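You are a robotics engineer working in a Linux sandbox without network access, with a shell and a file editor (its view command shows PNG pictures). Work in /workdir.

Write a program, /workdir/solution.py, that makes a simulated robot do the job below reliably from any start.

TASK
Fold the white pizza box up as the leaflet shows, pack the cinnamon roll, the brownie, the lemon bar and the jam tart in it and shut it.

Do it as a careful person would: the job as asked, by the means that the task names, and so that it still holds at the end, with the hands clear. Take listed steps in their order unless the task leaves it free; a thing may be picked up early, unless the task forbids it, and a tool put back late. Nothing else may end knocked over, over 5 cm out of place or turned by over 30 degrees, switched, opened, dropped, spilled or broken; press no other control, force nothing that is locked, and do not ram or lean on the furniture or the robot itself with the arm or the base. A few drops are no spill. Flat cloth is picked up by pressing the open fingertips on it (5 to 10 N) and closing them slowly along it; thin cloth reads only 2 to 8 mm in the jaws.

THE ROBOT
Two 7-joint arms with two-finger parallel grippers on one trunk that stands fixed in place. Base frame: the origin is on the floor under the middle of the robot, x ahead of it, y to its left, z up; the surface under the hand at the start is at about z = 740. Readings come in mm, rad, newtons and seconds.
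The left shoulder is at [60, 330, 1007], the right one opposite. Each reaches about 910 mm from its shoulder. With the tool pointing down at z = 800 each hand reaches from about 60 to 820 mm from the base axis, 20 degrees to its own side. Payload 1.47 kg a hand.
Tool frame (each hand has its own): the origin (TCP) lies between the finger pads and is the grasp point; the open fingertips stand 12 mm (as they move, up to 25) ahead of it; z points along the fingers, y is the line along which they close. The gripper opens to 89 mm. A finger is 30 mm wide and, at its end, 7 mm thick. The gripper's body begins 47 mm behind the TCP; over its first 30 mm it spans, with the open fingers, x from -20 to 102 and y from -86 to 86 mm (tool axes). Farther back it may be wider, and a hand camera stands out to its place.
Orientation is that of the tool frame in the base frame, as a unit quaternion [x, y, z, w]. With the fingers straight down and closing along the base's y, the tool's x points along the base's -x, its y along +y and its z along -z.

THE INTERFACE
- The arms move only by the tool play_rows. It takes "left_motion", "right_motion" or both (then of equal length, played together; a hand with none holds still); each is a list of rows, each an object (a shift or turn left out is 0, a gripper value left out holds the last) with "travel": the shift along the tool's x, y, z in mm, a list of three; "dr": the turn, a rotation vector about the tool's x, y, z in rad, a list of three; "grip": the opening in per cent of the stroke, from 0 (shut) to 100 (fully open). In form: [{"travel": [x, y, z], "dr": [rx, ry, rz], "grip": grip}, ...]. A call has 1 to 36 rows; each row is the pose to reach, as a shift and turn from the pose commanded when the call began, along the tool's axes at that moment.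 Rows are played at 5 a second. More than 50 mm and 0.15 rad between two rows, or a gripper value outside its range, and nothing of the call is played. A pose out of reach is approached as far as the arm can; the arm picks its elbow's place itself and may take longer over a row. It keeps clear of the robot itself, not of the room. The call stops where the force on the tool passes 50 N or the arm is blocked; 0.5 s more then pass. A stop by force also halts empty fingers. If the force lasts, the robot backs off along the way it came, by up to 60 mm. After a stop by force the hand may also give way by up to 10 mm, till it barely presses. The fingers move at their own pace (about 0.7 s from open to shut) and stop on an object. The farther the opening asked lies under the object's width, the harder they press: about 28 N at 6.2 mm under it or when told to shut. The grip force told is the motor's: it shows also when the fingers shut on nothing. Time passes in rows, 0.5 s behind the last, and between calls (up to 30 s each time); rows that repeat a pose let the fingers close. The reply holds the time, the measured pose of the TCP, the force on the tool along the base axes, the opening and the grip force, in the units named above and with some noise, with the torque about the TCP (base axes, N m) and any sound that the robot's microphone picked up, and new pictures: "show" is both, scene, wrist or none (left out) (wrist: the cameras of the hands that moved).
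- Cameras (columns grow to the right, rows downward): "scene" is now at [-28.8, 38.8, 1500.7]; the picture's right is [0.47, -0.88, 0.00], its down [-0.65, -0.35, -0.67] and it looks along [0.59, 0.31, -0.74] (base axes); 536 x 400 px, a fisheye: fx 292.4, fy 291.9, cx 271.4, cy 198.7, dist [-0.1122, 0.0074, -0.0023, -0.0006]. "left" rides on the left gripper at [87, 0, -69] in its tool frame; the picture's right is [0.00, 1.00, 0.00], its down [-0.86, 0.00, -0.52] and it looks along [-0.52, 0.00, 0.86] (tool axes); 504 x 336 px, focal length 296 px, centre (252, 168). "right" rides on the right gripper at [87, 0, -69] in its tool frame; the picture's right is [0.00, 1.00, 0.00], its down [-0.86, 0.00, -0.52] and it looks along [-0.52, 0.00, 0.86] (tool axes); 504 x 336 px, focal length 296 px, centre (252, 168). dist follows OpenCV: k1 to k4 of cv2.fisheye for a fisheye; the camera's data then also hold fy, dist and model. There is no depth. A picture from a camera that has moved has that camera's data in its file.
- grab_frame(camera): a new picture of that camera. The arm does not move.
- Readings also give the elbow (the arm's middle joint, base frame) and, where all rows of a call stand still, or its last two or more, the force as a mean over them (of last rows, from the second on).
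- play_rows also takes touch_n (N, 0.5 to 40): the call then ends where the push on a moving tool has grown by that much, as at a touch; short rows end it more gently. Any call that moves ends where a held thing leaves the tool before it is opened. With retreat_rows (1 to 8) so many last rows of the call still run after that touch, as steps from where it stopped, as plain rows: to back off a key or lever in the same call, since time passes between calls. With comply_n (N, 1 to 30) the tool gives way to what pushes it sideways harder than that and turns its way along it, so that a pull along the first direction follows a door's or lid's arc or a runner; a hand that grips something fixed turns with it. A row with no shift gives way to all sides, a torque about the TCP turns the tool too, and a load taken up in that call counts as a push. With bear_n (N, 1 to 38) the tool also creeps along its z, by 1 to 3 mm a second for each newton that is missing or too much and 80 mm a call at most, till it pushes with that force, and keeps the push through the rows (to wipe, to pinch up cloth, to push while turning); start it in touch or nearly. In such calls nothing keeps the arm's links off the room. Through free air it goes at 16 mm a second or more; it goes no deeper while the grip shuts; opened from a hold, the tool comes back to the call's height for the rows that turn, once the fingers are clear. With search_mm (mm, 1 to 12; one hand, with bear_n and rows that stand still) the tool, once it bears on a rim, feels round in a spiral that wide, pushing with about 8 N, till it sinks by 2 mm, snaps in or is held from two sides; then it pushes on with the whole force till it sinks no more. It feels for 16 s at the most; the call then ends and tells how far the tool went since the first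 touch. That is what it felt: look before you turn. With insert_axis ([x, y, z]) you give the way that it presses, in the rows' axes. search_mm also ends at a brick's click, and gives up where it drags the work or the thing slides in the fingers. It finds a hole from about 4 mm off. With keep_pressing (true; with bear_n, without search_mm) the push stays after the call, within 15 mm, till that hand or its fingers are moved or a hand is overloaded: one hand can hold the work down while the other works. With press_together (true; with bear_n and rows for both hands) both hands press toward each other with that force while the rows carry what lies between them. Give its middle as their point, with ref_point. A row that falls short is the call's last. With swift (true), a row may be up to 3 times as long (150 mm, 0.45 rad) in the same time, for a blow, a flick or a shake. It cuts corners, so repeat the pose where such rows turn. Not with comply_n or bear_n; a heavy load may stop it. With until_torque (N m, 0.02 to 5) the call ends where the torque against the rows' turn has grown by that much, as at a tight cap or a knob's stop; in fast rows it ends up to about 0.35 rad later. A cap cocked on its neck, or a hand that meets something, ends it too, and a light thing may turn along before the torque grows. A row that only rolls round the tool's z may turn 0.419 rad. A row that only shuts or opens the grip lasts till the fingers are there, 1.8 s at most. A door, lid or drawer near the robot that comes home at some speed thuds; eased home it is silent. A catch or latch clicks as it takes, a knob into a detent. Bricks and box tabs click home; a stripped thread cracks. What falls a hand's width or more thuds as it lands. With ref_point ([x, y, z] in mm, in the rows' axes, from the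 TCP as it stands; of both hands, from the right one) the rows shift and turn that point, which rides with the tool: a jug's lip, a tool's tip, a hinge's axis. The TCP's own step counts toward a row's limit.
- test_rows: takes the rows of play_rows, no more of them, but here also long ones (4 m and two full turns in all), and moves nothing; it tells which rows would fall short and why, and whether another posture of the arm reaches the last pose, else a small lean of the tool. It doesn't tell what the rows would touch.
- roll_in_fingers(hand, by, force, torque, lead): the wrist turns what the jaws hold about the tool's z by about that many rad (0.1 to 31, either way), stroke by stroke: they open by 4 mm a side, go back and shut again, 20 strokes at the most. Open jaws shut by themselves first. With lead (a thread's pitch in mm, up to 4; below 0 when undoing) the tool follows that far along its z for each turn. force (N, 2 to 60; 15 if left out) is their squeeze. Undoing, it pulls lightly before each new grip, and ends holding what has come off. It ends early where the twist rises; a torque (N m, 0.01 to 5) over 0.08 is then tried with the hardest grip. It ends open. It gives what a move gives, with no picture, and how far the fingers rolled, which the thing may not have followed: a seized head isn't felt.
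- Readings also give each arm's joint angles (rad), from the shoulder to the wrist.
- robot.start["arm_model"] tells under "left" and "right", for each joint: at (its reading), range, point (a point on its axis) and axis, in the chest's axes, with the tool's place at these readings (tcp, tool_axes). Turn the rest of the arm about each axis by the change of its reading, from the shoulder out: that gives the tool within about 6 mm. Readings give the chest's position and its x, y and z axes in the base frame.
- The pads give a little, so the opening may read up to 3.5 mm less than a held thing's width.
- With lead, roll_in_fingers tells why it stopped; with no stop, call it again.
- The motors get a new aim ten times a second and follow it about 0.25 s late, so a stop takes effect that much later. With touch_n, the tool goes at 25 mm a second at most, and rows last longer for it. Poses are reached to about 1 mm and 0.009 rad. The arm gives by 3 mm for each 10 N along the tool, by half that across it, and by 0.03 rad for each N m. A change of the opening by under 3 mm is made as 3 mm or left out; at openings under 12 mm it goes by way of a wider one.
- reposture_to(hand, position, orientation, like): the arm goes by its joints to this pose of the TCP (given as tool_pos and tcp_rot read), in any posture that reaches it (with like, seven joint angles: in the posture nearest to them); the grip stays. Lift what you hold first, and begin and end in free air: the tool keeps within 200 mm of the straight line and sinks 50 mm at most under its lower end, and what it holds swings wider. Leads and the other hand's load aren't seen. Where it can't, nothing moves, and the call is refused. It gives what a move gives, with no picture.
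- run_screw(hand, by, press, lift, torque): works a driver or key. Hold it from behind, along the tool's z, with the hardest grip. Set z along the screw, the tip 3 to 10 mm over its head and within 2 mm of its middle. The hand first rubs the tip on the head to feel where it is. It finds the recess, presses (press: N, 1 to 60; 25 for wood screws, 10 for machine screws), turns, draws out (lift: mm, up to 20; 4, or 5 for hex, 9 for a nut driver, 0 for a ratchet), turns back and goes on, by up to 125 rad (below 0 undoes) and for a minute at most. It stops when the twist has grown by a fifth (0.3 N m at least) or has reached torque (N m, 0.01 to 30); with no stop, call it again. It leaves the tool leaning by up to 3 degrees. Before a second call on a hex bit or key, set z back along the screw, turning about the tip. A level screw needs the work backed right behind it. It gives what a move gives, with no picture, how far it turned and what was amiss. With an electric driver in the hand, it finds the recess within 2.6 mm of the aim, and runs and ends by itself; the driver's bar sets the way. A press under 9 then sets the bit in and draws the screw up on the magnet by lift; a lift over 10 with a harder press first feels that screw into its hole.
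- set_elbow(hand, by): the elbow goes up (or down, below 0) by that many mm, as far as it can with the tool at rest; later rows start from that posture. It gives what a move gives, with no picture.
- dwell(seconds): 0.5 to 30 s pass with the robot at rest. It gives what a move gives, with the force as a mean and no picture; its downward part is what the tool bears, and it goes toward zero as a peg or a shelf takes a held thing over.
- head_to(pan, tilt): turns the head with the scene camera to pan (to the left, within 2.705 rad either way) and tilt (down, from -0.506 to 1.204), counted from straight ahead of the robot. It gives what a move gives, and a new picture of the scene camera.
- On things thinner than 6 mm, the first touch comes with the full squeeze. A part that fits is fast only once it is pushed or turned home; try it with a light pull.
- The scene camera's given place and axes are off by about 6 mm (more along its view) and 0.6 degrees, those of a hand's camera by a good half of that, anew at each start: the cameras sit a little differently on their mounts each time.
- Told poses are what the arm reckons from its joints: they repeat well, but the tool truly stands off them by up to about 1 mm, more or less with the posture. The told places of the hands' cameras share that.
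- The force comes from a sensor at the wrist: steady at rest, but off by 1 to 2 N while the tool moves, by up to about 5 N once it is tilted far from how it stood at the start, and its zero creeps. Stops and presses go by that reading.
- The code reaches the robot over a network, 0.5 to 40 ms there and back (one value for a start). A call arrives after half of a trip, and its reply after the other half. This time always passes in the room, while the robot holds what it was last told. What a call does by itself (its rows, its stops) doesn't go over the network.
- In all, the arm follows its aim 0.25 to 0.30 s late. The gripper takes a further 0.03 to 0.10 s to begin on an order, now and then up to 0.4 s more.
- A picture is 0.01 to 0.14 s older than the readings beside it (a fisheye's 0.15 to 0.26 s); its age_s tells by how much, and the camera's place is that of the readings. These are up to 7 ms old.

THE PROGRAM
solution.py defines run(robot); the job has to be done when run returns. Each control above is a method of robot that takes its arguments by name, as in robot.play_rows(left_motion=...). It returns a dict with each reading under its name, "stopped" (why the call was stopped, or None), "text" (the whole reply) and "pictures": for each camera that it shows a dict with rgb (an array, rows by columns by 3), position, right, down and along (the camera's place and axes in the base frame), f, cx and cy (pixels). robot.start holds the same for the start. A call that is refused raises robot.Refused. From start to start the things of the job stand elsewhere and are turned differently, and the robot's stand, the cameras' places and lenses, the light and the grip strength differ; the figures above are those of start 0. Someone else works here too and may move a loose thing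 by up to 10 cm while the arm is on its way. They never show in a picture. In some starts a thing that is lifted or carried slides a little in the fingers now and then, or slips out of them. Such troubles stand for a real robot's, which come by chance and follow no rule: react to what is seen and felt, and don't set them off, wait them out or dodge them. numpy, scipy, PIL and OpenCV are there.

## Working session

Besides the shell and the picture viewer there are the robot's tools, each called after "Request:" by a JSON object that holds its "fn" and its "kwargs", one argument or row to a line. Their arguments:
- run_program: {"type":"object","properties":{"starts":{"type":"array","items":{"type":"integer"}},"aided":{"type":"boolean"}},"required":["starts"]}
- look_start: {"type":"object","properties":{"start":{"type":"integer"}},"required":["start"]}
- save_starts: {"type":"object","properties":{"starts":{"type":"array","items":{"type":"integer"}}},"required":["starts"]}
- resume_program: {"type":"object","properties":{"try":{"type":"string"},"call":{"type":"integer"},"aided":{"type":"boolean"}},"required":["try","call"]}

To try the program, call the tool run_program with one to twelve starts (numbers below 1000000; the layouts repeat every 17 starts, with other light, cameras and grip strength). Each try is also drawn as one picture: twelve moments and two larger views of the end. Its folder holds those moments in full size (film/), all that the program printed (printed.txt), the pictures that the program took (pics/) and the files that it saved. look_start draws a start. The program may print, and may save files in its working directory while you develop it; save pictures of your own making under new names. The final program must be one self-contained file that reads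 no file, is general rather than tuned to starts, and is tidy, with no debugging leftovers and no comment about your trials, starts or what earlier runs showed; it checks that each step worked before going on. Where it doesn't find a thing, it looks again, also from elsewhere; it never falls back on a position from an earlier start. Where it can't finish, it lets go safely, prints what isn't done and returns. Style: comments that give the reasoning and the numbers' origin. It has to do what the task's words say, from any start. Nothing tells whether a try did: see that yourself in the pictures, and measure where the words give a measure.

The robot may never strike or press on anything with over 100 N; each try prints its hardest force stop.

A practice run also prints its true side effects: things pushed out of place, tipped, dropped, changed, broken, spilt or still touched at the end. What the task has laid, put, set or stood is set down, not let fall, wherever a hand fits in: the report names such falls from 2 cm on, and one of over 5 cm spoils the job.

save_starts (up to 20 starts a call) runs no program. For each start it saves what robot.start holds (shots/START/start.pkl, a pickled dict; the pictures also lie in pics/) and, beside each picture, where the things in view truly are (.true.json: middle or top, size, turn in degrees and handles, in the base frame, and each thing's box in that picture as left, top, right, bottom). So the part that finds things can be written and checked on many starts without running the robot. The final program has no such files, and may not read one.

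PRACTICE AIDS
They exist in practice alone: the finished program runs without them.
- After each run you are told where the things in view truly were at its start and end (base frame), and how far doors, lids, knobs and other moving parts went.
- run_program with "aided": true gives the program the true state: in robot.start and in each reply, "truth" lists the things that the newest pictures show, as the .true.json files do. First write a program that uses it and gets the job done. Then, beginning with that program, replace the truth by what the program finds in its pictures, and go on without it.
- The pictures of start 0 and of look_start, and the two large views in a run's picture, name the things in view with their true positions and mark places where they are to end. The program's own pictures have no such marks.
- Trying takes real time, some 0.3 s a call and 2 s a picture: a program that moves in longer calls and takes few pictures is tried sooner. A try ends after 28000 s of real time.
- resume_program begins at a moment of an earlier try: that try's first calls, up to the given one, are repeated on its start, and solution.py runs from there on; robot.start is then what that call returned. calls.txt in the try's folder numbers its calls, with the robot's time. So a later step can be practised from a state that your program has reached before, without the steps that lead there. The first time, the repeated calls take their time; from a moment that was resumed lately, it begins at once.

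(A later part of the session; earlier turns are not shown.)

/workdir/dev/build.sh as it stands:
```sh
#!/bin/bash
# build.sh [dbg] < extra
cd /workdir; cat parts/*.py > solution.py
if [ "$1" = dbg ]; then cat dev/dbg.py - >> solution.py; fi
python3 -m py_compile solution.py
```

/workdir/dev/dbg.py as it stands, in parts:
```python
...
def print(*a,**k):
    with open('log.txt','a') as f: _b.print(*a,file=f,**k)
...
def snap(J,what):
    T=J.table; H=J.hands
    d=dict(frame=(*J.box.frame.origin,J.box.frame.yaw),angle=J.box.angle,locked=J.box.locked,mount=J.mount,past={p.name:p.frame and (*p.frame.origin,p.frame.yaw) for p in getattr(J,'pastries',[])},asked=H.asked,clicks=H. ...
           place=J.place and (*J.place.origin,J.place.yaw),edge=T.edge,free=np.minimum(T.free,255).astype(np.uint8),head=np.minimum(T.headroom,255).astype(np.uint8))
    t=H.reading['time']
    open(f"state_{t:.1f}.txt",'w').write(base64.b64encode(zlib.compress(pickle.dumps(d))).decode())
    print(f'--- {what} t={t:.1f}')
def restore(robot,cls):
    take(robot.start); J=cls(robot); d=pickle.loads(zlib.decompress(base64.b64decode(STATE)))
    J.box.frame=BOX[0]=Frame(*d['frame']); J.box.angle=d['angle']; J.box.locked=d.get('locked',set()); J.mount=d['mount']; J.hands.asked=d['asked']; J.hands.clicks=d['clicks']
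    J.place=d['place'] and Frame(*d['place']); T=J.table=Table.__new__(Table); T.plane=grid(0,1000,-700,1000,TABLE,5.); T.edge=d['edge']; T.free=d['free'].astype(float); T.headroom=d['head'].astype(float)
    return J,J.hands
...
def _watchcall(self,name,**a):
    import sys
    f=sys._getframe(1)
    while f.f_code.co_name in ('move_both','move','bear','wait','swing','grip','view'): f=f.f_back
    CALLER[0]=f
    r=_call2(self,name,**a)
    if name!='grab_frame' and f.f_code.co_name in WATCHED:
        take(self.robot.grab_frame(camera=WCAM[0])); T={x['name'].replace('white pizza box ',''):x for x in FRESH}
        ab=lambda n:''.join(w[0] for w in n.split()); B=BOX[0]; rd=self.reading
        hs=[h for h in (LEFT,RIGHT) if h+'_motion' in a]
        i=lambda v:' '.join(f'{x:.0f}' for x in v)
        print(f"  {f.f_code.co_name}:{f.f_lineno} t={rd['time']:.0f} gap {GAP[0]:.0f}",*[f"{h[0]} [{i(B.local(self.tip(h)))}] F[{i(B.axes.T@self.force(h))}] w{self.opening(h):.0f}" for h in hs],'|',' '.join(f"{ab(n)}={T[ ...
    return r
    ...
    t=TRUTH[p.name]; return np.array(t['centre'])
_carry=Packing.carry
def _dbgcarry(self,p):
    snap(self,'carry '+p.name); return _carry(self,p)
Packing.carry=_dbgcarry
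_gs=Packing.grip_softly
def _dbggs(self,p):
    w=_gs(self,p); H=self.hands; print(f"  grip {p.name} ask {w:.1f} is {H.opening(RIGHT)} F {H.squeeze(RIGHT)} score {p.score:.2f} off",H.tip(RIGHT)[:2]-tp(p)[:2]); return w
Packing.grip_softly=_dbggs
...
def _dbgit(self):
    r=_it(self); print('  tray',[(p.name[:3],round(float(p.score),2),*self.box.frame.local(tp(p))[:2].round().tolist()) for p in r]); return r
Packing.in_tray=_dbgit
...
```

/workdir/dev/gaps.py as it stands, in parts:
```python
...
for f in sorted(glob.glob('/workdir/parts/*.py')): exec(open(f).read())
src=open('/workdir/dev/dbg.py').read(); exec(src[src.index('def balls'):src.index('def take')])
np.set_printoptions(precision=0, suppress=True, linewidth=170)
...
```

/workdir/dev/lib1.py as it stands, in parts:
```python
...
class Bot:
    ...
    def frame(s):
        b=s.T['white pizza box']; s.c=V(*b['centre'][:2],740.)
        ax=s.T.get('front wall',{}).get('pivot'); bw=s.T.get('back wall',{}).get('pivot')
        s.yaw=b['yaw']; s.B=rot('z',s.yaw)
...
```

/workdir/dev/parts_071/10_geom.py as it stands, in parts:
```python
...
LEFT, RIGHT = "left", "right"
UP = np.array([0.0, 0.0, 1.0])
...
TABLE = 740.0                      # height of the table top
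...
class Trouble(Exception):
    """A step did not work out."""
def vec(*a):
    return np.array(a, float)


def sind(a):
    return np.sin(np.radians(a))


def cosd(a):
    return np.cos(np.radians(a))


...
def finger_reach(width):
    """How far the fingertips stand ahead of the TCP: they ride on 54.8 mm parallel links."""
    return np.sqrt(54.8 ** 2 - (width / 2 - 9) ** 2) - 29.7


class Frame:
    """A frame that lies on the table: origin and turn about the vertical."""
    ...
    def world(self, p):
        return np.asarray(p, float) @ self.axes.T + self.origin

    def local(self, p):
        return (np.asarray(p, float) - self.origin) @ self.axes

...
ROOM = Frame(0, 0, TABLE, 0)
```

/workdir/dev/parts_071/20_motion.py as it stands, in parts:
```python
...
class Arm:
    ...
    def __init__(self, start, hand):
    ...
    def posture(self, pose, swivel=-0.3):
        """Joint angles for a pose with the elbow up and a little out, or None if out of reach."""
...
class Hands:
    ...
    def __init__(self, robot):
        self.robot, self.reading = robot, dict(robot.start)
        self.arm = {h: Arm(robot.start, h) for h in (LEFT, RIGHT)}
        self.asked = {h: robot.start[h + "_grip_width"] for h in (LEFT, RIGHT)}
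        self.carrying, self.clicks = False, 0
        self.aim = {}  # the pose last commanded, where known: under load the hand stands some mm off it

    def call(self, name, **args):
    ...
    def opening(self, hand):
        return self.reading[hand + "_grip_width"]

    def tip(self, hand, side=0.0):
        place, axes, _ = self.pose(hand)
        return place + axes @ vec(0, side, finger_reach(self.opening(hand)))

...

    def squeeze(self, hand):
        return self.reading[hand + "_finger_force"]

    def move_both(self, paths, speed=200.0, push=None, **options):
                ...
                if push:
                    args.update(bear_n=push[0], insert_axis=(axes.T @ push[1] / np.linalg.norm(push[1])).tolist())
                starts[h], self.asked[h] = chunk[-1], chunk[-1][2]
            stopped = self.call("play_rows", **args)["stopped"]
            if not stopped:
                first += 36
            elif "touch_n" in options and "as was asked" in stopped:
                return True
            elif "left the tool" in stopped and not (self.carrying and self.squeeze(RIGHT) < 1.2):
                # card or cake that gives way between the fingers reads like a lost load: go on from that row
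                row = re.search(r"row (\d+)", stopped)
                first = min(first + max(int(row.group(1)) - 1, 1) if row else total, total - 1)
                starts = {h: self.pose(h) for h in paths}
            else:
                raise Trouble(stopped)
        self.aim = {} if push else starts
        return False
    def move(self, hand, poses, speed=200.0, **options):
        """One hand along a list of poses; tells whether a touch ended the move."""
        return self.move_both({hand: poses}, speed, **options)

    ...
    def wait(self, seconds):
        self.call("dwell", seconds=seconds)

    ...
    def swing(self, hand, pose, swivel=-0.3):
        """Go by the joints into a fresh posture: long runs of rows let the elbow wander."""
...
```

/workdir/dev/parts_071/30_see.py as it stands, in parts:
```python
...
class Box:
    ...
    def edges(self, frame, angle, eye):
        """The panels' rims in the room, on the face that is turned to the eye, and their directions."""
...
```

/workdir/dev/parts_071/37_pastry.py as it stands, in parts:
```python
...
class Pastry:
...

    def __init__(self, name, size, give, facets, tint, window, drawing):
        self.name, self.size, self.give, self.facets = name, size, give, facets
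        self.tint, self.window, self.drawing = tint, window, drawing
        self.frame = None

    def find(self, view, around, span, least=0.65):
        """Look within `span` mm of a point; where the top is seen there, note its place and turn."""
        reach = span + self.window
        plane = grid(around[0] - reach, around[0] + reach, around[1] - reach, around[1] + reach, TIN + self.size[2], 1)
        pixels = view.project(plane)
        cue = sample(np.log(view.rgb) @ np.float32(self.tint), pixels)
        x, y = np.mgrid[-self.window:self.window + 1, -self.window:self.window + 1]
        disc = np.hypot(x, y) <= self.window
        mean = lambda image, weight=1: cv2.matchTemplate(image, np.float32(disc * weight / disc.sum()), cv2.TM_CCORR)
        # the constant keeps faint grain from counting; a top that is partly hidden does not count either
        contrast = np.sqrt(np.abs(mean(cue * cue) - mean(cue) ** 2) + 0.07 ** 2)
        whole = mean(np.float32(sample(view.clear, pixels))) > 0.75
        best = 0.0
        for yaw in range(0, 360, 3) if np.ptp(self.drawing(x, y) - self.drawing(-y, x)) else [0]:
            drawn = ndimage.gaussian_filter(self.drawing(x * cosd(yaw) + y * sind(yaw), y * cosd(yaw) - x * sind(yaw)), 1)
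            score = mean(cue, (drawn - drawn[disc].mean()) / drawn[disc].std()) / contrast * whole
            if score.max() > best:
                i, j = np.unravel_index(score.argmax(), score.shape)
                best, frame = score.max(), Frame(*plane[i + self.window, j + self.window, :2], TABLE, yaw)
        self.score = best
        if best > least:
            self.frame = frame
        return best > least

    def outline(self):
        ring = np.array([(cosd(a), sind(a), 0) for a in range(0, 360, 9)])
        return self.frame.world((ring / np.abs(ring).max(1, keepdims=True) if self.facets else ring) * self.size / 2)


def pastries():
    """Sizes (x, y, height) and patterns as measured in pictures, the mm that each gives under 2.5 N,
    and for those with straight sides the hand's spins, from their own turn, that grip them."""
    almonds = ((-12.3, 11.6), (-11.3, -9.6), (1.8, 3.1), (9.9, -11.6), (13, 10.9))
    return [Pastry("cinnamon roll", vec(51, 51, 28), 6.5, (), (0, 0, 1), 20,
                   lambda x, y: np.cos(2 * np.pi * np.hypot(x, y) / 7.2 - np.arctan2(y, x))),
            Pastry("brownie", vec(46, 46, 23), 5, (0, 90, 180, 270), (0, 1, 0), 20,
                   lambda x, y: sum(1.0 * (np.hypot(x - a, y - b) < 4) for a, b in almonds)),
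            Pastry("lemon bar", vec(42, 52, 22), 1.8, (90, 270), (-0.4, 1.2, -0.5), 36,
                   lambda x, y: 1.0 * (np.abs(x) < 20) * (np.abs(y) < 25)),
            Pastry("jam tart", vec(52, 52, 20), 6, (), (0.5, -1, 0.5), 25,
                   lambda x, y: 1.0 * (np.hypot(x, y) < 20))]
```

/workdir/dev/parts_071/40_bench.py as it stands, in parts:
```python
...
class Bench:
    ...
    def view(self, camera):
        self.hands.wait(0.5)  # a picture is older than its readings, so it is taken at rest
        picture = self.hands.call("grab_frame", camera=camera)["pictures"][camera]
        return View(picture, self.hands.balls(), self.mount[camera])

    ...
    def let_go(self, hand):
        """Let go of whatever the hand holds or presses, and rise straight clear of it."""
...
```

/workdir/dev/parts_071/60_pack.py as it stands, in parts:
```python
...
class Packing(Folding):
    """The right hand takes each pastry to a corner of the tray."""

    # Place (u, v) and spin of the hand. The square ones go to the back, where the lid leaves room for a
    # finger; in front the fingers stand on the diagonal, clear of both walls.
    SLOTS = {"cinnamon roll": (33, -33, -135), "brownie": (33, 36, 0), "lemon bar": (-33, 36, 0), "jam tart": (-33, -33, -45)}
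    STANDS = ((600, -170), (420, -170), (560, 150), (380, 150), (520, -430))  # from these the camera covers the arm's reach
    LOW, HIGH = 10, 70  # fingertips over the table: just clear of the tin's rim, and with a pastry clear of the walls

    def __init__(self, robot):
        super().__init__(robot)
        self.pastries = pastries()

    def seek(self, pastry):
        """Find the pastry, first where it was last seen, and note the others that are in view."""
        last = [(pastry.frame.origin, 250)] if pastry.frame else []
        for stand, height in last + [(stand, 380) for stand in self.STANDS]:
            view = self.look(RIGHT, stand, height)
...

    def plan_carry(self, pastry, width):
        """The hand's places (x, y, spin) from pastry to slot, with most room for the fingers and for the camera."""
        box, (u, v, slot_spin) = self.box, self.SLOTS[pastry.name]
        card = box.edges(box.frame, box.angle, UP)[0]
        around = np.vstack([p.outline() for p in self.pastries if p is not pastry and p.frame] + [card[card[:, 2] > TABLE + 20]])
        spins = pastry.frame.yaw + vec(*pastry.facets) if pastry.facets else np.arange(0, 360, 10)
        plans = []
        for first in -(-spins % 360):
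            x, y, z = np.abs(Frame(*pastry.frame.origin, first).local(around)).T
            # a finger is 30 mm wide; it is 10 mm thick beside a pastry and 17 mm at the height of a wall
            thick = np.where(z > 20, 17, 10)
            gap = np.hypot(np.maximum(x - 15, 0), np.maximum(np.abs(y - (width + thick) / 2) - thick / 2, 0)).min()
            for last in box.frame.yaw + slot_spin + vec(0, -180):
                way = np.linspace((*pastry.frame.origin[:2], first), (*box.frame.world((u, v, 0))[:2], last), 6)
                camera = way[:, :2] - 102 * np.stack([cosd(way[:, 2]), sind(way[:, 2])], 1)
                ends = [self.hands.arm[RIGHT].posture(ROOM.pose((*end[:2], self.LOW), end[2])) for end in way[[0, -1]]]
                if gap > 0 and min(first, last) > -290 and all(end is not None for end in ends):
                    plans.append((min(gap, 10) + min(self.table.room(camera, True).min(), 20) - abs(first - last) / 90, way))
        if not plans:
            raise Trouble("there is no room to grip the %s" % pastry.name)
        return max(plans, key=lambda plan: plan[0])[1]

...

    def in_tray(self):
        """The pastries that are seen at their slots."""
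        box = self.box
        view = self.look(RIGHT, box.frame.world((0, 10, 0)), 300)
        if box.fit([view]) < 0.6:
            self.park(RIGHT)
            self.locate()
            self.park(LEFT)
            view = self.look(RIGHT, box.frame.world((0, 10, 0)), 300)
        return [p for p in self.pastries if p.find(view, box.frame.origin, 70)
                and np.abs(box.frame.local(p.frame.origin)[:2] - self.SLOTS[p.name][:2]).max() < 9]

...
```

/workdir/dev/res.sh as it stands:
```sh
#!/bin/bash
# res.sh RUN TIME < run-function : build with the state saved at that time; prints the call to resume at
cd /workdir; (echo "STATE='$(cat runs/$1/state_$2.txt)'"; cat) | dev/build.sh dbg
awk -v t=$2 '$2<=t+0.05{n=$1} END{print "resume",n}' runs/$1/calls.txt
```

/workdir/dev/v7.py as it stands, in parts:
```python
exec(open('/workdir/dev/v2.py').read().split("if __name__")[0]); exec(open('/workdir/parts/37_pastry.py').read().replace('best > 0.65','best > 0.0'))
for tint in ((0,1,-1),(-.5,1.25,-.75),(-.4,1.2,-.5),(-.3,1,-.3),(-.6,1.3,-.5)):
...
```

```bash
cd /workdir; python3 - <<'EOF'
import re
def sub(path, old, new):
    s=open(path).read(); assert s.count(old)==1,(path,old,s.count(old)); open(path,'w').write(s.replace(old,new))
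P='parts/37_pastry.py'
sub(P,'''    def __init__(self, name, size, give, facets, tint, window, drawing):
        self.name, self.size, self.give, self.facets = name, size, give, facets
''','''    def __init__(self, name, size, square, give, tint, window, drawing):
        self.name, self.size, self.square, self.give = name, size, square, give
''')
sub(P,"        self.score = best\n","")
sub(P,'''(ring / np.abs(ring).max(1, keepdims=True) if self.facets else ring) * self.size / 2)
''','''(ring / np.abs(ring).max(1, keepdims=True) if self.square else ring) * self.size / 2)

    def grips(self):
        """The hand's spins that grip it, each with its width between the fingers."""
        if self.square:
            return [(self.frame.yaw + 90 * k, self.size[1 - k % 2]) for k in range(4)]
        return [(spin, self.size[0]) for spin in range(0, 360, 10)]
''')
sub(P,'''as measured in pictures, the mm that each gives under 2.5 N,
    and for those with straight sides the hand's spins, from their own turn, that grip them."""''','''as measured in pictures, and how far under its width
    the opening has to be asked for a squeeze of 3 N."""''')
sub(P,"vec(51, 51, 28), 6.5, (),","vec(51, 51, 28), False, 8,")
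sub(P,"vec(46, 46, 23), 5, (0, 90, 180, 270),","vec(46, 46, 23), True, 5,")
sub(P,"vec(42, 52, 22), 1.8, (90, 270),","vec(42, 52, 22), True, 1.8,")
sub(P,"vec(52, 52, 20), 6, (),","vec(52, 52, 20), False, 7,")

P='parts/20_motion.py'
sub(P,'''    def squeeze(self, hand):
        return self.reading[hand + "_finger_force"]
''','''    def holds(self, hand, newtons=0.4):
        """Whether the fingers press on something. Their force is 0.1 N in free air; under load it wavers by 0.5 N."""
        self.wait(0.5)
        return any(self.wait(0.5)[hand + "_finger_force"] > newtons for _ in range(3))
''')
sub(P,'''not (self.carrying and self.squeeze(RIGHT) < 1.2):''','''(not self.carrying or self.holds(RIGHT)):''')
sub(P,'''        self.call("dwell", seconds=seconds)''','''        return self.call("dwell", seconds=seconds)''')

P='parts/60_pack.py'
s=open(P).read()
a=s.index('    def plan_carry'); b=s.index('    def in_tray')
s=s[:a]+'''    def plan_carry(self, pastry):
        """The hand's places (x, y, spin) from pastry to slot, with most room for the fingers and for the camera,
        and the pastry's width between the fingers."""
        box, (u, v, slot_spin) = self.box, self.SLOTS[pastry.name]
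        card = box.edges(box.frame, box.angle, UP)[0]
        around = np.vstack([p.outline() for p in self.pastries if p is not pastry and p.frame] + [card[card[:, 2] > TABLE + 20]])
        plans = []
        for spin, across in pastry.grips():
            first = -(-spin % 360)
            x, y, z = np.abs(Frame(*pastry.frame.origin, first).local(around)).T
            # a finger is 30 mm wide; it is 10 mm thick beside a pastry and 17 mm at the height of a wall
            thick = np.where(z > 20, 17, 10)
            gap = np.hypot(np.maximum(x - 15, 0), np.maximum(np.abs(y - (across + self.PLAY + thick) / 2) - thick / 2, 0)).min()
            for last in box.frame.yaw + slot_spin + vec(0, -180):
                way = np.linspace((*pastry.frame.origin[:2], first), (*box.frame.world((u, v, 0))[:2], last), 6)
                camera = way[:, :2] - 102 * np.stack([cosd(way[:, 2]), sind(way[:, 2])], 1)
                ends = [self.hands.arm[RIGHT].posture(ROOM.pose((*end[:2], self.LOW), end[2])) for end in way[[0, -1]]]
                if gap > 0 and min(first, last) > -290 and all(end is not None for end in ends):
                    room = min(gap, 10) + min(self.table.room(camera, True).min(), 20)
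                    plans.append((room - abs(first - last) / 90 - across / 2, way, across))
        if not plans:
            raise Trouble("there is no room to grip the %s" % pastry.name)
        return max(plans, key=lambda plan: plan[0])[1:]

    def grip_softly(self, across, give):
        """Under 1.5 N a pastry stays behind, and from 7 N it keeps a dent. Asked for a small step in touch,
        the fingers hunt with peaks of 15 N; so each try is one step, from just clear of the pastry."""
        H = self.hands
        place, axes, wide = H.pose(RIGHT)
        pose = lambda width: (place + axes[:, 2] * (finger_reach(wide) - finger_reach(width)), axes, width)
        for width in across - give - vec(0, 1, 2, 3):
            H.move(RIGHT, [pose(across + 3.5)] * 3)
            H.move(RIGHT, [pose(width)])
            if H.holds(RIGHT, 1.8):
                return width
        raise Trouble("the fingers find nothing between them")

    def carry(self, pastry):
        H = self.hands
        at = lambda place, z, width: ROOM.pose((*place[:2], z), place[2], width)
        self.seek(pastry)
        way, across = self.plan_carry(pastry)
        wide = across + self.PLAY
        H.swing(RIGHT, at(way[0], 130, wide))
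        H.move(RIGHT, [at(way[0], 110, wide), at(way[0], 50, wide)])
        # a last look, since it may have been moved meanwhile
        if not pastry.find(self.view(RIGHT), way[0], 14, 0.5) or np.linalg.norm(pastry.frame.origin[:2] - way[0, :2]) > 7:
            raise Trouble("it is no longer where it was")
        H.move(RIGHT, [at(way[0], self.LOW, wide)], 20, touch_n=3)
        if H.tip(RIGHT)[2] > TABLE + self.LOW + 4:
            raise Trouble("a finger comes down on something")
        width = self.grip_softly(across, pastry.give)
        H.carrying = True
        # if something is in the way at its slot, it goes back to where it was
        for route in (way, way[::-1]):
            H.move(RIGHT, [at(route[0], self.HIGH, width)], 80)
            H.move(RIGHT, [at(place, self.HIGH, width) for place in route[1:]], 150)
            if not H.holds(RIGHT):
                raise Trouble("it has slipped out of the fingers")
            H.move(RIGHT, [at(route[-1], self.LOW - 3, width)], 20, touch_n=3)
            height = H.tip(RIGHT)[2] - TABLE
            if height < self.LOW + 13:  # by that much it may have slid down in the fingers
                break
        H.carrying = False
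        H.move(RIGHT, [at(route[-1], height, across + 5)] * 4)

'''+s[b:]
s=s.replace('''with a pastry clear of the walls
''','''with a pastry clear of the walls
    PLAY = 10           # the fingers come down this much wider than the pastry
''')
open(P,'w').write(s)

P='dev/dbg.py'
sub(P,'''def _dbggs(self,p):
    w=_gs(self,p); H=self.hands; print(f"  grip {p.name} ask {w:.1f} is {H.opening(RIGHT)} F {H.squeeze(RIGHT)} score {p.score:.2f} off"''','''def _dbggs(self,*a):
    w=_gs(self,*a); p=CUR[0]; H=self.hands; print(f"  grip {p.name} across {a[0]} ask {w:.1f} is {H.opening(RIGHT)} F {H.reading['right_finger_force']} off"''')
sub(P,"    snap(self,'carry '+p.name); return","    CUR[0]=p; snap(self,'carry '+p.name); return")
sub(P,"_carry=Packing.carry\n","_carry=Packing.carry; CUR=[None]\n")
sub(P,"round(float(p.score),2),","")
sub(P,"    J.place=d['place']","    for p in getattr(J,'pastries',[]): p.frame=d['past'].get(p.name) and Frame(*d['past'][p.name])\n    J.place=d['place']")
sub(P,"while f.f_code.co_name in ('move_both',","while f.f_code.co_name in ('holds','<genexpr>','move_both',")
EOF
grep -n "^---" runs/071_start47/log.txt | tail -14
cat > dev/r.py <<'EOF'
def run(robot):
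    J,H=restore(robot,Job); VERB[0]=True
    p=J.pastries[2]; p.give=2.6
    try: J.carry(p)
    except Trouble as t: print(t)
    H.carrying=False; J.let_go(RIGHT); J.in_tray()
EOF
dev/res.sh 071_start47 745.5 < dev/r.py
```

```text
18:--- Raising the lid t=399.4
20:--- Folding the near wing t=436.0
22:--- Folding the far wing t=509.5
24:--- Folding the flap t=579.0
26:--- carry cinnamon roll t=630.6
34:--- carry cinnamon roll t=654.3
44:--- carry cinnamon roll t=677.7
51:--- carry brownie t=710.5
54:--- carry lemon bar t=745.5
60:--- carry lemon bar t=768.8
63:--- carry lemon bar t=787.8
66:--- carry lemon bar t=795.3
69:--- carry lemon bar t=802.6
72:--- carry jam tart t=810.0
resume 414
```

Request:
{"fn": "resume_program", "kwargs": {
  "try": "071_start47",
  "call": 414,
  "aided": true
}}

```text
start 47: the program ran to its end; ended at 775 s after 24 calls; force stops 0; side effects: none; picture: runs/078_start47/film.png
truly, at the start (base frame, mm): white pizza box middle [347.0, 82.0, 741.0], turned 15.0 degrees; cinnamon roll middle [441.0, -254.0, 758.0], turned -40.0 degrees; white pizza box inside top [347.0, 84.0, 743.0], turned 15.0 degrees; brownie middle [441.0, -366.0, 755.0], turned -35.0 degrees; lemon bar middle [386.0, -320.0, 755.0], turned -44.0 degrees; jam tart middle [496.0, -300.0, 754.0], turned -40.0 degrees; white pizza box right side middle [449.0, 109.0, 741.0], turned to -0.0 degrees (shut 90.0, open 0.0); white pizza box right front ear middle [478.0, 0.0, 741.0], turned to -0.0 degrees (shut 90.0, open 0.0); white pizza box front wall middle [375.0, -24.0, 741.0], turned to -0.0 degrees (shut 90.0, open 0.0); baking tin middle [441.0, -310.0, 744.0], turned -40.0 degrees; white pizza box wall top middle [382.0,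 -50.0, 741.0], turned to -0.0 degrees (shut 90.0, open 0.0); white pizza box right back ear middle [421.0, 215.0, 741.0], turned to 0.0 degrees (shut 90.0, open 0.0); white pizza box inner wall middle [389.0, -76.0, 741.0], turned to -0.0 degrees (shut 90.0, open 0.0); white pizza box back wall middle [319.0, 189.0, 741.0], turned to -0.0 degrees (shut 90.0, open 0.0); white pizza box left side middle [246.0, 56.0, 741.0], turned to -0.0 degrees (shut 90.0, open 0.0); white pizza box left front ear middle [274.0, -53.0, 741.0], turned to -0.0 degrees (shut 90.0, open 0.0)
truly, at the end (base frame, mm): white pizza box middle [426.0, 180.0, 741.0], turned -1.0 degrees; cinnamon roll middle [459.0, 146.0, 757.0], turned -1.0 degrees; white pizza box inside top [427.0, 181.0, 743.0], turned -1.0 degrees; brownie middle [460.0, 216.0, 754.0], turned -1.0 degrees; lemon bar middle [392.0, 54.0, 751.0], turned -78.0 degrees; white pizza box left side middle [345.0, 181.0, 765.0], turned to 89.1 degrees (shut 90.0, open 0.0); white pizza box wall top middle [425.0, 96.0, 789.0], turned to 88.0 degrees (shut 90.0, open 0.0); white pizza box left back ear middle [373.0, 267.0, 765.0], turned to 84.2 degrees (shut 90.0, open 0.0); white pizza box inner wall middle [425.0, 100.0, 766.0], turned to 91.2 degrees (shut 90.0, open 0.0); white pizza box left lid wing middle [356.0, 365.0, 833.0], turned to 101.2 degrees (shut 90.0, open 0.0); white pizza box front wall middle [425.0, 93.0, 765.0], turned to 89.4 degrees (shut 90.0, open 0.0); white pizza box lid flap middle [431.0, 435.0, 882.0], turned to 60.8 degrees (shut 90.0, open 0.0); white pizza box back wall middle [428.0, 286.0, 755.0], turned to 35.6 degrees (shut 90.0, open 0.0); white pizza box right back ear middle [483.0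, 264.0, 765.0], turned to 84.9 degrees (shut 90.0, open 0.0); white pizza box right side middle [508.0, 178.0, 765.0], turned to 89.6 degrees (shut 90.0, open 0.0); white pizza box right front ear middle [477.0, 95.0, 765.0], turned to 89.6 degrees (shut 90.0, open 0.0)
truly, parts that move: white pizza box right side turns from 90 (shut) to 0 (open) degrees: -0 at the start, -0 to 143.2 on the way, 89.6 at the end; white pizza box right front ear turns from 90 (shut) to 0 (open) degrees: -0 at the start, -19.8 to 156.5 on the way, 89.6 at the end; white pizza box front wall turns from 90 (shut) to 0 (open) degrees: -0 at the start, -0.1 to 90.6 on the way, 89.4 at the end; white pizza box wall top turns from 90 (shut) to 0 (open) degrees: -0 at the start, -0.1 to 93.8 on the way, 88 at the end; white pizza box right back ear turns from 90 (shut) to 0 (open) degrees: 0 at the start, -19.8 to 143.5 on the way, 84.9 at the end; white pizza box inner wall turns from 90 (shut) to 0 (open) degrees: -0 at the start, -0 to 108.7 on the way, 91.2 at the end; white pizza box back wall turns from 90 (shut) to 0 (open) degrees: -0 at the start, -2 to 83.2 on the way, 35.6 at the end; white pizza box left side turns from 90 (shut) to 0 (open) degrees: -0 at the start, -0 to 146.1 on the way, 89.1 at the end
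```

```bash
cd /workdir; cat runs/078_start47/log.txt | cut -c1-200; sed -n 54,60p runs/071_start47/log.txt | cut -c1-220; grep -n "^4[12][0-9] " runs/071_start47/calls.log | cut -c1-200
```

```text
--- carry lemon bar t=745.5
     1 look:621 t=748 gap 522 r tip [-101.4 -501.1  154.7] F [-0.3  0.1  0.2] w 88.8 g 0 q [ 0.3 -1.  -0.3  3.  -0.3  1.   0.3] 
     2 look:622 t=749 gap 521 r tip [-101.1 -501.   154.9] F [-0.2  0.1  0.2] w 88.8 g 0 
     3 look:623 t=750 gap 522 
     4 carry:1238 t=752 gap 467 r tip [ -31.7 -498.1  140.4] F [-0.4 -0.3  0.3] w 88.8 g 0 q [ 0.3 -0.4 -0.3  2.7 -0.2  0.9 -0.6] 
     5 carry:1239 t=753 gap 449 r tip [ -30.9 -498.9   49.9] F [ 0.3 -0.1  0.7] w 51.6 g 0 
     6 carry:1241 t=754 gap 449 
     7 carry:1243 t=756 gap 438 r tip [ -31.3 -498.2    9.8] F [-0.3 -0.5  0.3] w 51.6 g 0 
     8 grip_softly:1226 t=758 gap 439 r tip [ -31.4 -498.3    9.8] F [-0.2 -0.4  0.6] w 45.6 g 0 
     9 grip_softly:1227 t=759 gap 439 r tip [ -31.8 -498.2   10.3] F [-0.3 -0.   0.7] w 41.3 g 6 
     10 grip_softly:1228 t=760 gap 439 
     11 grip_softly:1228 t=761 gap 439 
  grip lemon bar across 42.0 ask 39.4 is 41.3 F 5.6 off [-1.3  0.4]
     12 carry:1250 t=763 gap 454 r tip [ -30.8 -498.2   70.8] F [0.1 0.  0.1] w 41.3 g 6 
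   !! 13 carry:1251 stopped in row 17 (right hand): the held thing left the tool; the commanded pose is now the measured one
     13 carry:1251 t=767 gap 257 r tip [-33.1 -58.2  69.7] F [-0.5  0.1  0.9] w 38.9 g 0 STOP stopped in row 17 (right hand): the held thing left the tool
     14 carry:1251 t=768 gap 257 
     15 carry:1251 t=769 gap 258 
     16 carry:1251 t=770 gap 258 
     17 carry:1251 t=771 gap 257 
stopped in row 17 (right hand): the held thing left the tool; the commanded pose is now the measured one
     18 let_go:646 t=772 gap 265 r tip [-33.5 -58.1 110.4] F [-0.4  0.4 -0.1] w 38.9 g 0 
     19 look:621 t=773 gap 176 r tip [-49.3   9.  183.5] F [-0.1  0.4  0.6] w 38.9 g 0 q [ 1.4  0.4 -0.3  1.7 -0.3  0.9  1.3] 
     20 look:622 t=774 gap 176 r tip [-53.3   9.  193.6] F [-0.2  0.3  0.6] w 88.8 g 0 
     21 look:623 t=775 gap 176 
[21 t=775] in_tray q=0.73 [425.2 178.6] -1.1 err [-1.1 -1.1] -0.1 fw=90/89 wt=90/88 iw=90/91 bw=34/36 l=3 f=60/61 ns=90/89 nfe=90/90 nbe=75/84 nw=101/101 fs=90 ffe=90 fbe=74/85 fw=94
  tray [('cin', 34.0, -32.0), ('bro', 34.0, 38.0)]
--- carry lemon bar t=745.5
  grip lemon bar ask 40.2 is 41.3 F 3.5 score 0.89 off [-1.  -0.6]
   !! 381 carry:1241 stopped in row 17 (right hand): the held thing left the tool; the commanded pose is now the measured one
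     381 carry:1241 t=764 gap 261 r tip [-33.1 -65.   70.3] F [-0.6  0.6  0.3] w 39.6 g 0 STOP stopped in row 17 (right hand): the held thing left the tool
Packing the lemon bar: stopped in row 17 (right hand): the held thing left the tool; the commanded pose is now the measured one
  tray [('cin', 0.87, 34.0, -32.0), ('bro', 0.89, 34.0, 38.0)]
--- carry lemon bar t=768.8
454:410 look:614 t=805 gap 235 r tip [ -87.2 -125.1  143.6] F [-0.5  0.3  0.6] w 88.8 g 0 q [ 1.4  0.  -0.3  2.3 -0.5  0.7  1.4] 
455:411 look:615 t=805 gap 235 r tip [ -87.1 -124.7  143.7] F [-0.5  0.4  0.5] w 88.8 g 0 
456:412 look:616 t=806 gap 235 
457:413 look:614 t=808 gap 176 r tip [-54.2   8.7 193.6] F [0.1 0.4 0.5] w 88.8 g 0 q [ 1.3  0.4 -0.2  1.7 -0.3  0.9  1.3] 
458:414 look:615 t=809 gap 176 r tip [-53.8   9.  194.3] F [0.1 0.  0.3] w 88.8 g 0 
459:415 look:616 t=810 gap 176 
461:416 look:614 t=813 gap 470 r tip [  25.4 -477.4  144.4] F [ 0.2 -0.1  0.6] w 88.8 g 0 q [ 0.4 -0.4 -0.3  2.8 -0.3  0.4  0.3] 
462:417 look:615 t=815 gap 470 r tip [  25.4 -477.4  144.3] F [ 0.2 -0.2  0.7] w 88.8 g 0 
463:418 look:616 t=816 gap 470 
464:419 carry:1228 t=818 gap 434 r tip [  79.  -476.4  138.1] F [ 0.  -0.1  0.4] w 88.8 g 0 q [ 0.3 -0.  -0.2  2.3 -0.   0.9  1. ] 
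465:420 carry:1229 t=819 gap 429 r tip [  78.8 -476.4   49.6] F [0.  0.  0.1] w 61.9 g 0 
466:421 carry:1231 t=820 gap 429 
467:422 carry:1233 t=823 gap 429 r tip [  78.4 -475.7   10.1] F [-0.4 -0.1 -0.1] w 61.9 g 0 
468:423 grip_softly:1217 t=824 gap 429 r tip [  79.2 -475.8   10.4] F [-0.5 -0.1  0.3] w 48.0 g 3 STOP stopped in row 7 (right hand): the held thing left the tool;
469:424 grip_softly:1217 t=825 gap 429 r tip [  78.  -475.9   10.1] F [-0.5  0.2  0.6] w 46.8 g 3 
470:425 carry:1240 t=826 gap 430 r tip [  79.1 -476.1   69.9] F [-0.3  0.4 -0.1] w 46.8 g 3 
471:426 carry:1241 t=831 gap 243 r tip [-32.7 -32.6  70.9] F [0.1 0.  0.1] w 46.8 g 4 
472:427 carry:1244 t=835 gap 235 r tip [-33.4 -32.6   8.9] F [-0.4 -0.2  0.7] w 46.8 g 3 STOP stopped in row 16 (right hand): the force on the tool change
473:428 carry:1249 t=836 gap 236 r tip [-32.6 -33.2   9.3] F [-0.6 -0.2  0.6] w 57.1 g 0 
474:429 let_go:639 t=838 gap 251 r tip [-33.6 -33.7 110. ] F [-0.4 -0.2  0.1] w 57.1 g 0 
```

```bash
cd /workdir; cat > dev/r.py <<'EOF'
def run(robot):
    J,H=restore(robot,Job)
    for p in J.pastries[2:3]*2+J.pastries[3:]:
        try: J.carry(p)
        except Trouble as t: print(t)
        H.carrying=False; J.let_go(RIGHT); J.in_tray()
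EOF
dev/res.sh 071_start47 745.5 < dev/r.py
```

```text
resume 414
```

Request:
{"fn": "resume_program", "kwargs": {
  "try": "071_start47",
  "call": 414,
  "aided": true
}}

```text
start 47: the program ran to its end; ended at 842 s after 72 calls; force stops 0; side effects: none; picture: runs/079_start47/film.png
truly, at the start (base frame, mm): white pizza box middle [347.0, 82.0, 741.0], turned 15.0 degrees; cinnamon roll middle [441.0, -254.0, 758.0], turned -40.0 degrees; white pizza box inside top [347.0, 84.0, 743.0], turned 15.0 degrees; brownie middle [441.0, -366.0, 755.0], turned -35.0 degrees; lemon bar middle [386.0, -320.0, 755.0], turned -44.0 degrees; jam tart middle [496.0, -300.0, 754.0], turned -40.0 degrees; white pizza box right side middle [449.0, 109.0, 741.0], turned to -0.0 degrees (shut 90.0, open 0.0); white pizza box right front ear middle [478.0, 0.0, 741.0], turned to -0.0 degrees (shut 90.0, open 0.0); white pizza box front wall middle [375.0, -24.0, 741.0], turned to -0.0 degrees (shut 90.0, open 0.0); baking tin middle [441.0, -310.0, 744.0], turned -40.0 degrees; white pizza box wall top middle [382.0, -50.0, 741.0], turned to -0.0 degrees (shut 90.0, open 0.0); white pizza box right back ear middle [421.0, 215.0, 741.0], turned to 0.0 degrees (shut 90.0, open 0.0); white pizza box inner wall middle [389.0, -76.0, 741.0], turned to -0.0 degrees (shut 90.0, open 0.0); white pizza box back wall middle [319.0, 189.0, 741.0], turned to -0.0 degrees (shut 90.0, open 0.0); white pizza box left side middle [246.0, 56.0, 741.0], turned to -0.0 degrees (shut 90.0, open 0.0); white pizza box left front ear middle [274.0, -53.0, 741.0], turned to -0.0 degrees (shut 90.0, open 0.0)
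truly, at the end (base frame, mm): white pizza box middle [426.0, 180.0, 741.0], turned -1.0 degrees; cinnamon roll middle [459.0, 146.0, 757.0], turned -1.0 degrees; white pizza box inside top [427.0, 182.0, 743.0], turned -1.0 degrees; brownie middle [460.0, 216.0, 754.0], turned -1.0 degrees; lemon bar middle [396.0, 216.0, 754.0], turned -91.0 degrees; jam tart middle [393.0, 147.0, 753.0], turned -36.0 degrees; white pizza box left side middle [345.0, 181.0, 765.0], turned to 89.1 degrees (shut 90.0, open 0.0); white pizza box wall top middle [425.0, 96.0, 789.0], turned to 88.0 degrees (shut 90.0, open 0.0); white pizza box left back ear middle [373.0, 267.0, 765.0], turned to 84.2 degrees (shut 90.0, open 0.0); white pizza box inner wall middle [425.0, 100.0, 766.0], turned to 91.2 degrees (shut 90.0, open 0.0); white pizza box left lid wing middle [356.0, 365.0, 832.0], turned to 101.2 degrees (shut 90.0, open 0.0); white pizza box lid flap middle [431.0, 436.0, 882.0], turned to 60.8 degrees (shut 90.0, open 0.0); white pizza box front wall middle [425.0, 93.0, 765.0], turned to 89.4 degrees (shut 90.0, open 0.0); white pizza box back wall middle [428.0, 286.0, 755.0], turned to 35.6 degrees (shut 90.0, open 0.0); white pizza box right back ear middle [483.0, 264.0, 765.0], turned to 84.9 degrees (shut 90.0, open 0.0); white pizza box right side middle [508.0, 178.0, 765.0], turned to 89.6 degrees (shut 90.0, open 0.0)
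truly, parts that move: white pizza box right side turns from 90 (shut) to 0 (open) degrees: -0 at the start, -0 to 89.6 on the way, 89.6 at the end; white pizza box right front ear turns from 90 (shut) to 0 (open) degrees: -0 at the start, -0 to -0 on the way, -0 at the end; white pizza box front wall turns from 90 (shut) to 0 (open) degrees: -0 at the start, -0 to 89.4 on the way, 89.4 at the end; white pizza box wall top turns from 90 (shut) to 0 (open) degrees: -0 at the start, -0 to 88 on the way, 88 at the end; white pizza box right back ear turns from 90 (shut) to 0 (open) degrees: 0 at the start, 0 to 84.9 on the way, 84.9 at the end; white pizza box inner wall turns from 90 (shut) to 0 (open) degrees: -0 at the start, -0 to 91.2 on the way, 91.2 at the end; white pizza box back wall turns from 90 (shut) to 0 (open) degrees: -0 at the start, -0 to 35.6 on the way, 35.6 at the end; white pizza box left side turns from 90 (shut) to 0 (open) degrees: -0 at the start, -0 to 89.1 on the way, 89.1 at the end
```

```bash
cd /workdir; cat runs/079_start47/log.txt | cut -c1-200; dev/build.sh </dev/null; cp solution.py dev/final_079.py; wc solution.py; cp -r parts dev/parts_079
```

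```text
--- carry lemon bar t=745.5
  grip lemon bar across 42.0 ask 40.2 is 41.3 F 3.2 off [-0.5  0.5]
  tray [('cin', 34.0, -32.0), ('bro', 34.0, 38.0), ('lem', -32.0, 35.0)]
--- carry lemon bar t=779.4
  grip lemon bar across 42.0 ask 40.2 is 40.8 F 1.9 off [-1.5 -0.6]
  tray [('cin', 34.0, -32.0), ('bro', 34.0, 38.0), ('lem', -30.0, 36.0)]
--- carry jam tart t=808.3
  grip jam tart across 52.0 ask 45.0 is 46.3 F 3.5 off [-1.4  1.3]
  tray [('cin', 34.0, -32.0), ('bro', 34.0, 38.0), ('lem', -30.0, 36.0), ('jam', -32.0, -33.0)]
 1388  9637 73876 solution.py
```

```bash
cd /workdir; cat > dev/r.py <<'EOF'
def run(robot):
    J,H=restore(robot,Job)
    for p in J.pastries[2:]:
        try: J.carry(p)
        except Trouble as t: print(t)
        H.carrying=False; J.let_go(RIGHT); J.in_tray()
EOF
dev/res.sh 071_start47 768.8 < dev/r.py
```

```text
resume 431
```

Request:
{"fn": "resume_program", "kwargs": {
  "try": "071_start47",
  "call": 431,
  "aided": true
}}

```text
start 47: the program ran to its end; ended at 851 s after 65 calls; force stops 0; side effects: bakebox lemon was dropped, not set down; lemon bar was let fall 17 cm into its place; picture: runs/080_start47/film.png
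truly, at the start (base frame, mm): white pizza box middle [347.0, 82.0, 741.0], turned 15.0 degrees; cinnamon roll middle [441.0, -254.0, 758.0], turned -40.0 degrees; white pizza box inside top [347.0, 84.0, 743.0], turned 15.0 degrees; brownie middle [441.0, -366.0, 755.0], turned -35.0 degrees; lemon bar middle [386.0, -320.0, 755.0], turned -44.0 degrees; jam tart middle [496.0, -300.0, 754.0], turned -40.0 degrees; white pizza box right side middle [449.0, 109.0, 741.0], turned to -0.0 degrees (shut 90.0, open 0.0); white pizza box right front ear middle [478.0, 0.0, 741.0], turned to -0.0 degrees (shut 90.0, open 0.0); white pizza box front wall middle [375.0, -24.0, 741.0], turned to -0.0 degrees (shut 90.0, open 0.0); baking tin middle [441.0, -310.0, 744.0], turned -40.0 degrees; white pizza box wall top middle [382.0, -50.0, 741.0], turned to -0.0 degrees (shut 90.0, open 0.0); white pizza box right back ear middle [421.0, 215.0, 741.0], turned to 0.0 degrees (shut 90.0, open 0.0); white pizza box inner wall middle [389.0, -76.0, 741.0], turned to -0.0 degrees (shut 90.0, open 0.0); white pizza box back wall middle [319.0, 189.0, 741.0], turned to -0.0 degrees (shut 90.0, open 0.0); white pizza box left side middle [246.0, 56.0, 741.0], turned to -0.0 degrees (shut 90.0, open 0.0); white pizza box left front ear middle [274.0, -53.0, 741.0], turned to -0.0 degrees (shut 90.0, open 0.0)
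truly, at the end (base frame, mm): white pizza box middle [427.0, 180.0, 741.0], turned -1.0 degrees; cinnamon roll middle [459.0, 146.0, 757.0], turned -2.0 degrees; white pizza box inside top [427.0, 182.0, 743.0], turned -1.0 degrees; brownie middle [460.0, 216.0, 754.0], turned -1.0 degrees; lemon bar middle [393.0, 216.0, 754.0], turned -91.0 degrees; white pizza box left side middle [345.0, 182.0, 765.0], turned to 89.1 degrees (shut 90.0, open 0.0); white pizza box wall top middle [425.0, 96.0, 789.0], turned to 88.0 degrees (shut 90.0, open 0.0); white pizza box left back ear middle [373.0, 267.0, 765.0], turned to 84.2 degrees (shut 90.0, open 0.0); white pizza box inner wall middle [425.0, 100.0, 766.0], turned to 91.2 degrees (shut 90.0, open 0.0); white pizza box left lid wing middle [357.0, 365.0, 832.0], turned to 101.2 degrees (shut 90.0, open 0.0); white pizza box front wall middle [425.0, 93.0, 765.0], turned to 89.4 degrees (shut 90.0, open 0.0); white pizza box lid flap middle [432.0, 436.0, 882.0], turned to 60.8 degrees (shut 90.0, open 0.0); white pizza box back wall middle [429.0, 286.0, 755.0], turned to 35.6 degrees (shut 90.0, open 0.0); white pizza box right back ear middle [484.0, 264.0, 765.0], turned to 84.9 degrees (shut 90.0, open 0.0); white pizza box right side middle [508.0, 178.0, 765.0], turned to 89.6 degrees (shut 90.0, open 0.0); white pizza box lid middle [430.0, 371.0, 816.0], turned to -0.3 degrees (shut 90.0, open 0.0)
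truly, parts that move: white pizza box right side turns from 90 (shut) to 0 (open) degrees: -0 at the start, -0 to 89.6 on the way, 89.6 at the end; white pizza box right front ear turns from 90 (shut) to 0 (open) degrees: -0 at the start, -0 to -0 on the way, -0 at the end; white pizza box front wall turns from 90 (shut) to 0 (open) degrees: -0 at the start, -0 to 89.4 on the way, 89.4 at the end; white pizza box wall top turns from 90 (shut) to 0 (open) degrees: -0 at the start, -0 to 88 on the way, 88 at the end; white pizza box right back ear turns from 90 (shut) to 0 (open) degrees: 0 at the start, 0 to 84.9 on the way, 84.9 at the end; white pizza box inner wall turns from 90 (shut) to 0 (open) degrees: -0 at the start, -0 to 91.2 on the way, 91.2 at the end; white pizza box back wall turns from 90 (shut) to 0 (open) degrees: -0 at the start, -0 to 35.6 on the way, 35.6 at the end; white pizza box left side turns from 90 (shut) to 0 (open) degrees: -0 at the start, -0 to 89.1 on the way, 89.1 at the end
```

```bash
cd /workdir; cat runs/080_start47/log.txt | cut -c1-200; cut -c1-190 runs/080_start47/calls.log; ls runs/080_start47/pics
```

```text
--- carry lemon bar t=769.8
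  grip lemon bar across 42.0 ask 39.2 is 40.8 F 6.8 off [ 0.2 -0.3]
  tray [('cin', 34.0, -32.0), ('bro', 34.0, 38.0), ('lem', -33.0, 36.0)]
--- carry jam tart t=823.7
  grip jam tart across 52.0 ask 45.0 is 45.1 F 7.8 off [-1.   1.2]
   !! 48 carry:1250 stopped in row 2 (right hand): the held thing left the tool; the commanded pose is now the measured one
     48 carry:1250 t=840 gap 429 r tip [  79.6 -476.1   36.3] F [0.1 0.1 0.3] w 44.9 g 0 STOP stopped in row 2 (right hand): the held thing left the tool;
stopped in row 2 (right hand): the held thing left the tool; the commanded pose is now the measured one
  tray [('cin', 34.0, -32.0), ('bro', 34.0, 38.0), ('lem', -33.0, 36.0)]
1 look:621 t=772 gap 520 r tip [-101.4 -497.8  154. ] F [0.1 0.  0.5] w 88.3 g 0 q [ 0.3 -1.  -0.3  3.  -0.3  1.   0.3] 
2 look:622 t=773 gap 520 r tip [-101.  -497.6  154.6] F [0.  0.  0.5] w 88.8 g 0 
3 look:623 t=774 gap 520 
4 look:621 t=777 gap 439 r tip [ 126.8 -347.4  274.1] F [-0.2  0.2  0.5] w 88.8 g 0 q [ 0.6 -0.1 -0.3  2.1 -0.2  0.8  0.5] 
5 look:622 t=778 gap 439 r tip [ 127.6 -346.   273.6] F [-0.6 -0.   0.3] w 88.3 g 0 
6 look:623 t=779 gap 439 
7 look:621 t=782 gap 412 r tip [ -52.2 -350.1  274.1] F [-0.1 -0.2  0.6] w 88.8 g 0 q [ 0.9 -0.7 -0.2  2.6 -0.5  1.1  0.9] 
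8 look:622 t=783 gap 413 r tip [ -52.3 -350.1  274.1] F [ 0.1 -0.1  0.5] w 88.8 g 0 
9 look:623 t=784 gap 413 
10 look:621 t=787 gap 269 r tip [ 81.6 -26.6 273.5] F [-0.3  0.2  0.4] w 88.3 g 0 q [ 1.1  0.5 -0.3  1.4 -0.2  1.1  0.9] 
11 look:622 t=788 gap 270 r tip [ 81.8 -27.  273.8] F [-0.2  0.3  0.5] w 88.3 g 0 
12 look:623 t=789 gap 270 
13 carry:1238 t=792 gap 218 r tip [-44.6  10.2 140.9] F [-0.4  0.4  0.1] w 88.3 g 0 q [ 1.2  0.6 -0.3  1.5  0.2  1.1  1. ] 
14 carry:1239 t=794 gap 194 r tip [-45.3  10.3  49.4] F [-0.2  0.1  0.1] w 51.6 g 0 
15 carry:1241 t=795 gap 194 
16 carry:1243 t=798 gap 190 r tip [-45.8  10.8  10. ] F [-0.2  0.2  0.4] w 51.6 g 0 
17 grip_softly:1226 t=799 gap 190 r tip [-45.8  11.   10.3] F [-0.3  0.3  0.4] w 45.6 g 0 
18 grip_softly:1227 t=801 gap 191 r tip [-46.2  10.2  10.2] F [0.2 0.4 2.8] w 40.8 g 1 
19 grip_softly:1228 t=802 gap 191 r tip [-46.2  10.3  10.2] F [0.1 0.8 2.5] w 40.8 g 1 
20 grip_softly:1228 t=803 gap 191 r tip [-46.2  10.3  10.2] F [0.3 1.  2.6] w 40.8 g 1 
21 grip_softly:1228 t=804 gap 191 r tip [-46.2  10.3  10.2] F [-0.   0.9  2.6] w 40.8 g 1 
22 grip_softly:1228 t=805 gap 191 r tip [-46.2  10.2  10.2] F [-0.   0.8  2.7] w 40.8 g 1 
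23 grip_softly:1226 t=806 gap 190 r tip [-46.   10.3   8.8] F [-0.1  0.3  0.4] w 46.1 g 0 
24 grip_softly:1227 t=807 gap 190 r tip [-46.1  10.2  10.2] F [-0.4 -0.   0.3] w 40.8 g 7 
25 grip_softly:1228 t=808 gap 190 
26 grip_softly:1228 t=809 gap 190 
27 carry:1250 t=810 gap 200 r tip [-45.   11.   70.7] F [-0.1 -0.2 -0.4] w 40.8 g 7 
28 carry:1251 t=812 gap 197 r tip [-33.3  35.7  70. ] F [-0.2  0.6  0.1] w 40.8 g 7 
29 carry:1252 t=812 gap 197 
30 carry:1252 t=814 gap 197 
31 carry:1254 t=818 gap 188 r tip [-33.1  36.7   8.3] F [ 0.1 -0.2  0.6] w 40.8 g 6 STOP stopped in row 16 (right hand): the force on the tool change
32 carry:1259 t=819 gap 187 r tip [-32.8  35.6   8.2] F [ 0.  -0.3  0.6] w 46.3 g 0 
33 let_go:646 t=820 gap 209 r tip [-33.1  35.5 110.4] F [-0.1  0.3  0.3] w 46.3 g 0 
34 look:621 t=822 gap 176 r tip [-50.7   8.2 182.8] F [0.2 0.  0.3] w 46.3 g 0 q [ 1.4  0.4 -0.3  1.7 -0.3  0.9  1.3] 
35 look:622 t=823 gap 176 r tip [-54.6   9.  193.6] F [-0.3 -0.   0.5] w 88.8 g 0 
36 look:623 t=824 gap 176 
[36 t=824] in_tray q=0.75 [425.7 179. ] -1.2 err [-0.9 -1. ] -0.0 fw=90/89 wt=90/88 iw=90/91 bw=34/36 l=3/-0 f=60/61 ns=90/89 nfe=90 nbe=73/84 nw=100/101 fs=90/90 ffe=90 fbe=74/85 fw=92
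37 look:621 t=826 gap 469 r tip [  25.3 -477.9  143.7] F [-0.1  0.2  0.3] w 88.8 g 0 q [ 0.3 -0.4 -0.3  2.8 -0.3  0.4  0.3] 
38 look:622 t=827 gap 469 r tip [  25.3 -478.   143.8] F [-0.   0.1  0.3] w 88.8 g 0 
39 look:623 t=828 gap 469 
40 carry:1238 t=830 gap 433 r tip [  79.5 -476.3  137.7] F [-0.4 -0.1  0.3] w 88.8 g 0 q [ 0.3 -0.  -0.2  2.3 -0.   0.9  0.9] 
41 carry:1239 t=831 gap 429 r tip [  79.1 -476.6   50.1] F [-0.4  0.3  0.5] w 61.9 g 0 
42 carry:1241 t=832 gap 429 
43 carry:1243 t=835 gap 430 r tip [  79.9 -476.1   10.1] F [-0.1 -0.1  0.6] w 61.9 g 0 
44 grip_softly:1226 t=836 gap 430 r tip [  79.9 -476.    10.2] F [-0.5 -0.   0.3] w 55.9 g 0 
45 grip_softly:1227 t=837 gap 430 r tip [  80.2 -475.9   10. ] F [-0.1 -0.   0.2] w 43.9 g 0 
46 grip_softly:1228 t=838 gap 430 
47 grip_softly:1228 t=839 gap 430 r tip [  79.5 -476.2   10.9] F [-1.5 -0.3  3.4] w 45.1 g 8 
48 carry:1250 t=840 gap 429 r tip [  79.6 -476.1   36.3] F [0.1 0.1 0.3] w 44.9 g 0 STOP stopped in row 2 (right hand): the held thing left the tool;
49 carry:1250 t=841 gap 429 
50 carry:1250 t=842 gap 429 
51 carry:1250 t=843 gap 429 
52 carry:1250 t=844 gap 429 
53 let_go:646 t=845 gap 432 r tip [  79.4 -476.2  110.4] F [-0.4 -0.3  0.1] w 44.9 g 0 
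54 look:621 t=848 gap 177 r tip [-50.2   8.2 183.7] F [-0.1 -0.   0.6] w 44.9 g 0 q [ 1.4  0.4 -0.3  1.7 -0.3  0.9  1.3] 
55 look:622 t=850 gap 176 r tip [-54.8   9.  193.9] F [-0.1 -0.   0.3] w 88.3 g 0 
56 look:623 t=851 gap 176 
[56 t=851] in_tray q=0.74 [425.5 179. ] -1.2 err [-1.1 -1. ] -0.0 fw=90/89 wt=90/88 iw=90/91 bw=34/36 l=3/-0 f=60/61 ns=90/89 nfe=90 nbe=74/84 nw=101/101 fs=90/90 ffe=90 fbe=75/85 fw=90
485_right.json
485_right.png
489_right.json
489_right.png
493_right.json
493_right.png
497_right.json
497_right.png
502_right.json
502_right.png
506_right.json
506_right.png
528_right.json
528_right.png
532_right.json
532_right.png
537_right.json
537_right.png
552_right.json
552_right.png
```

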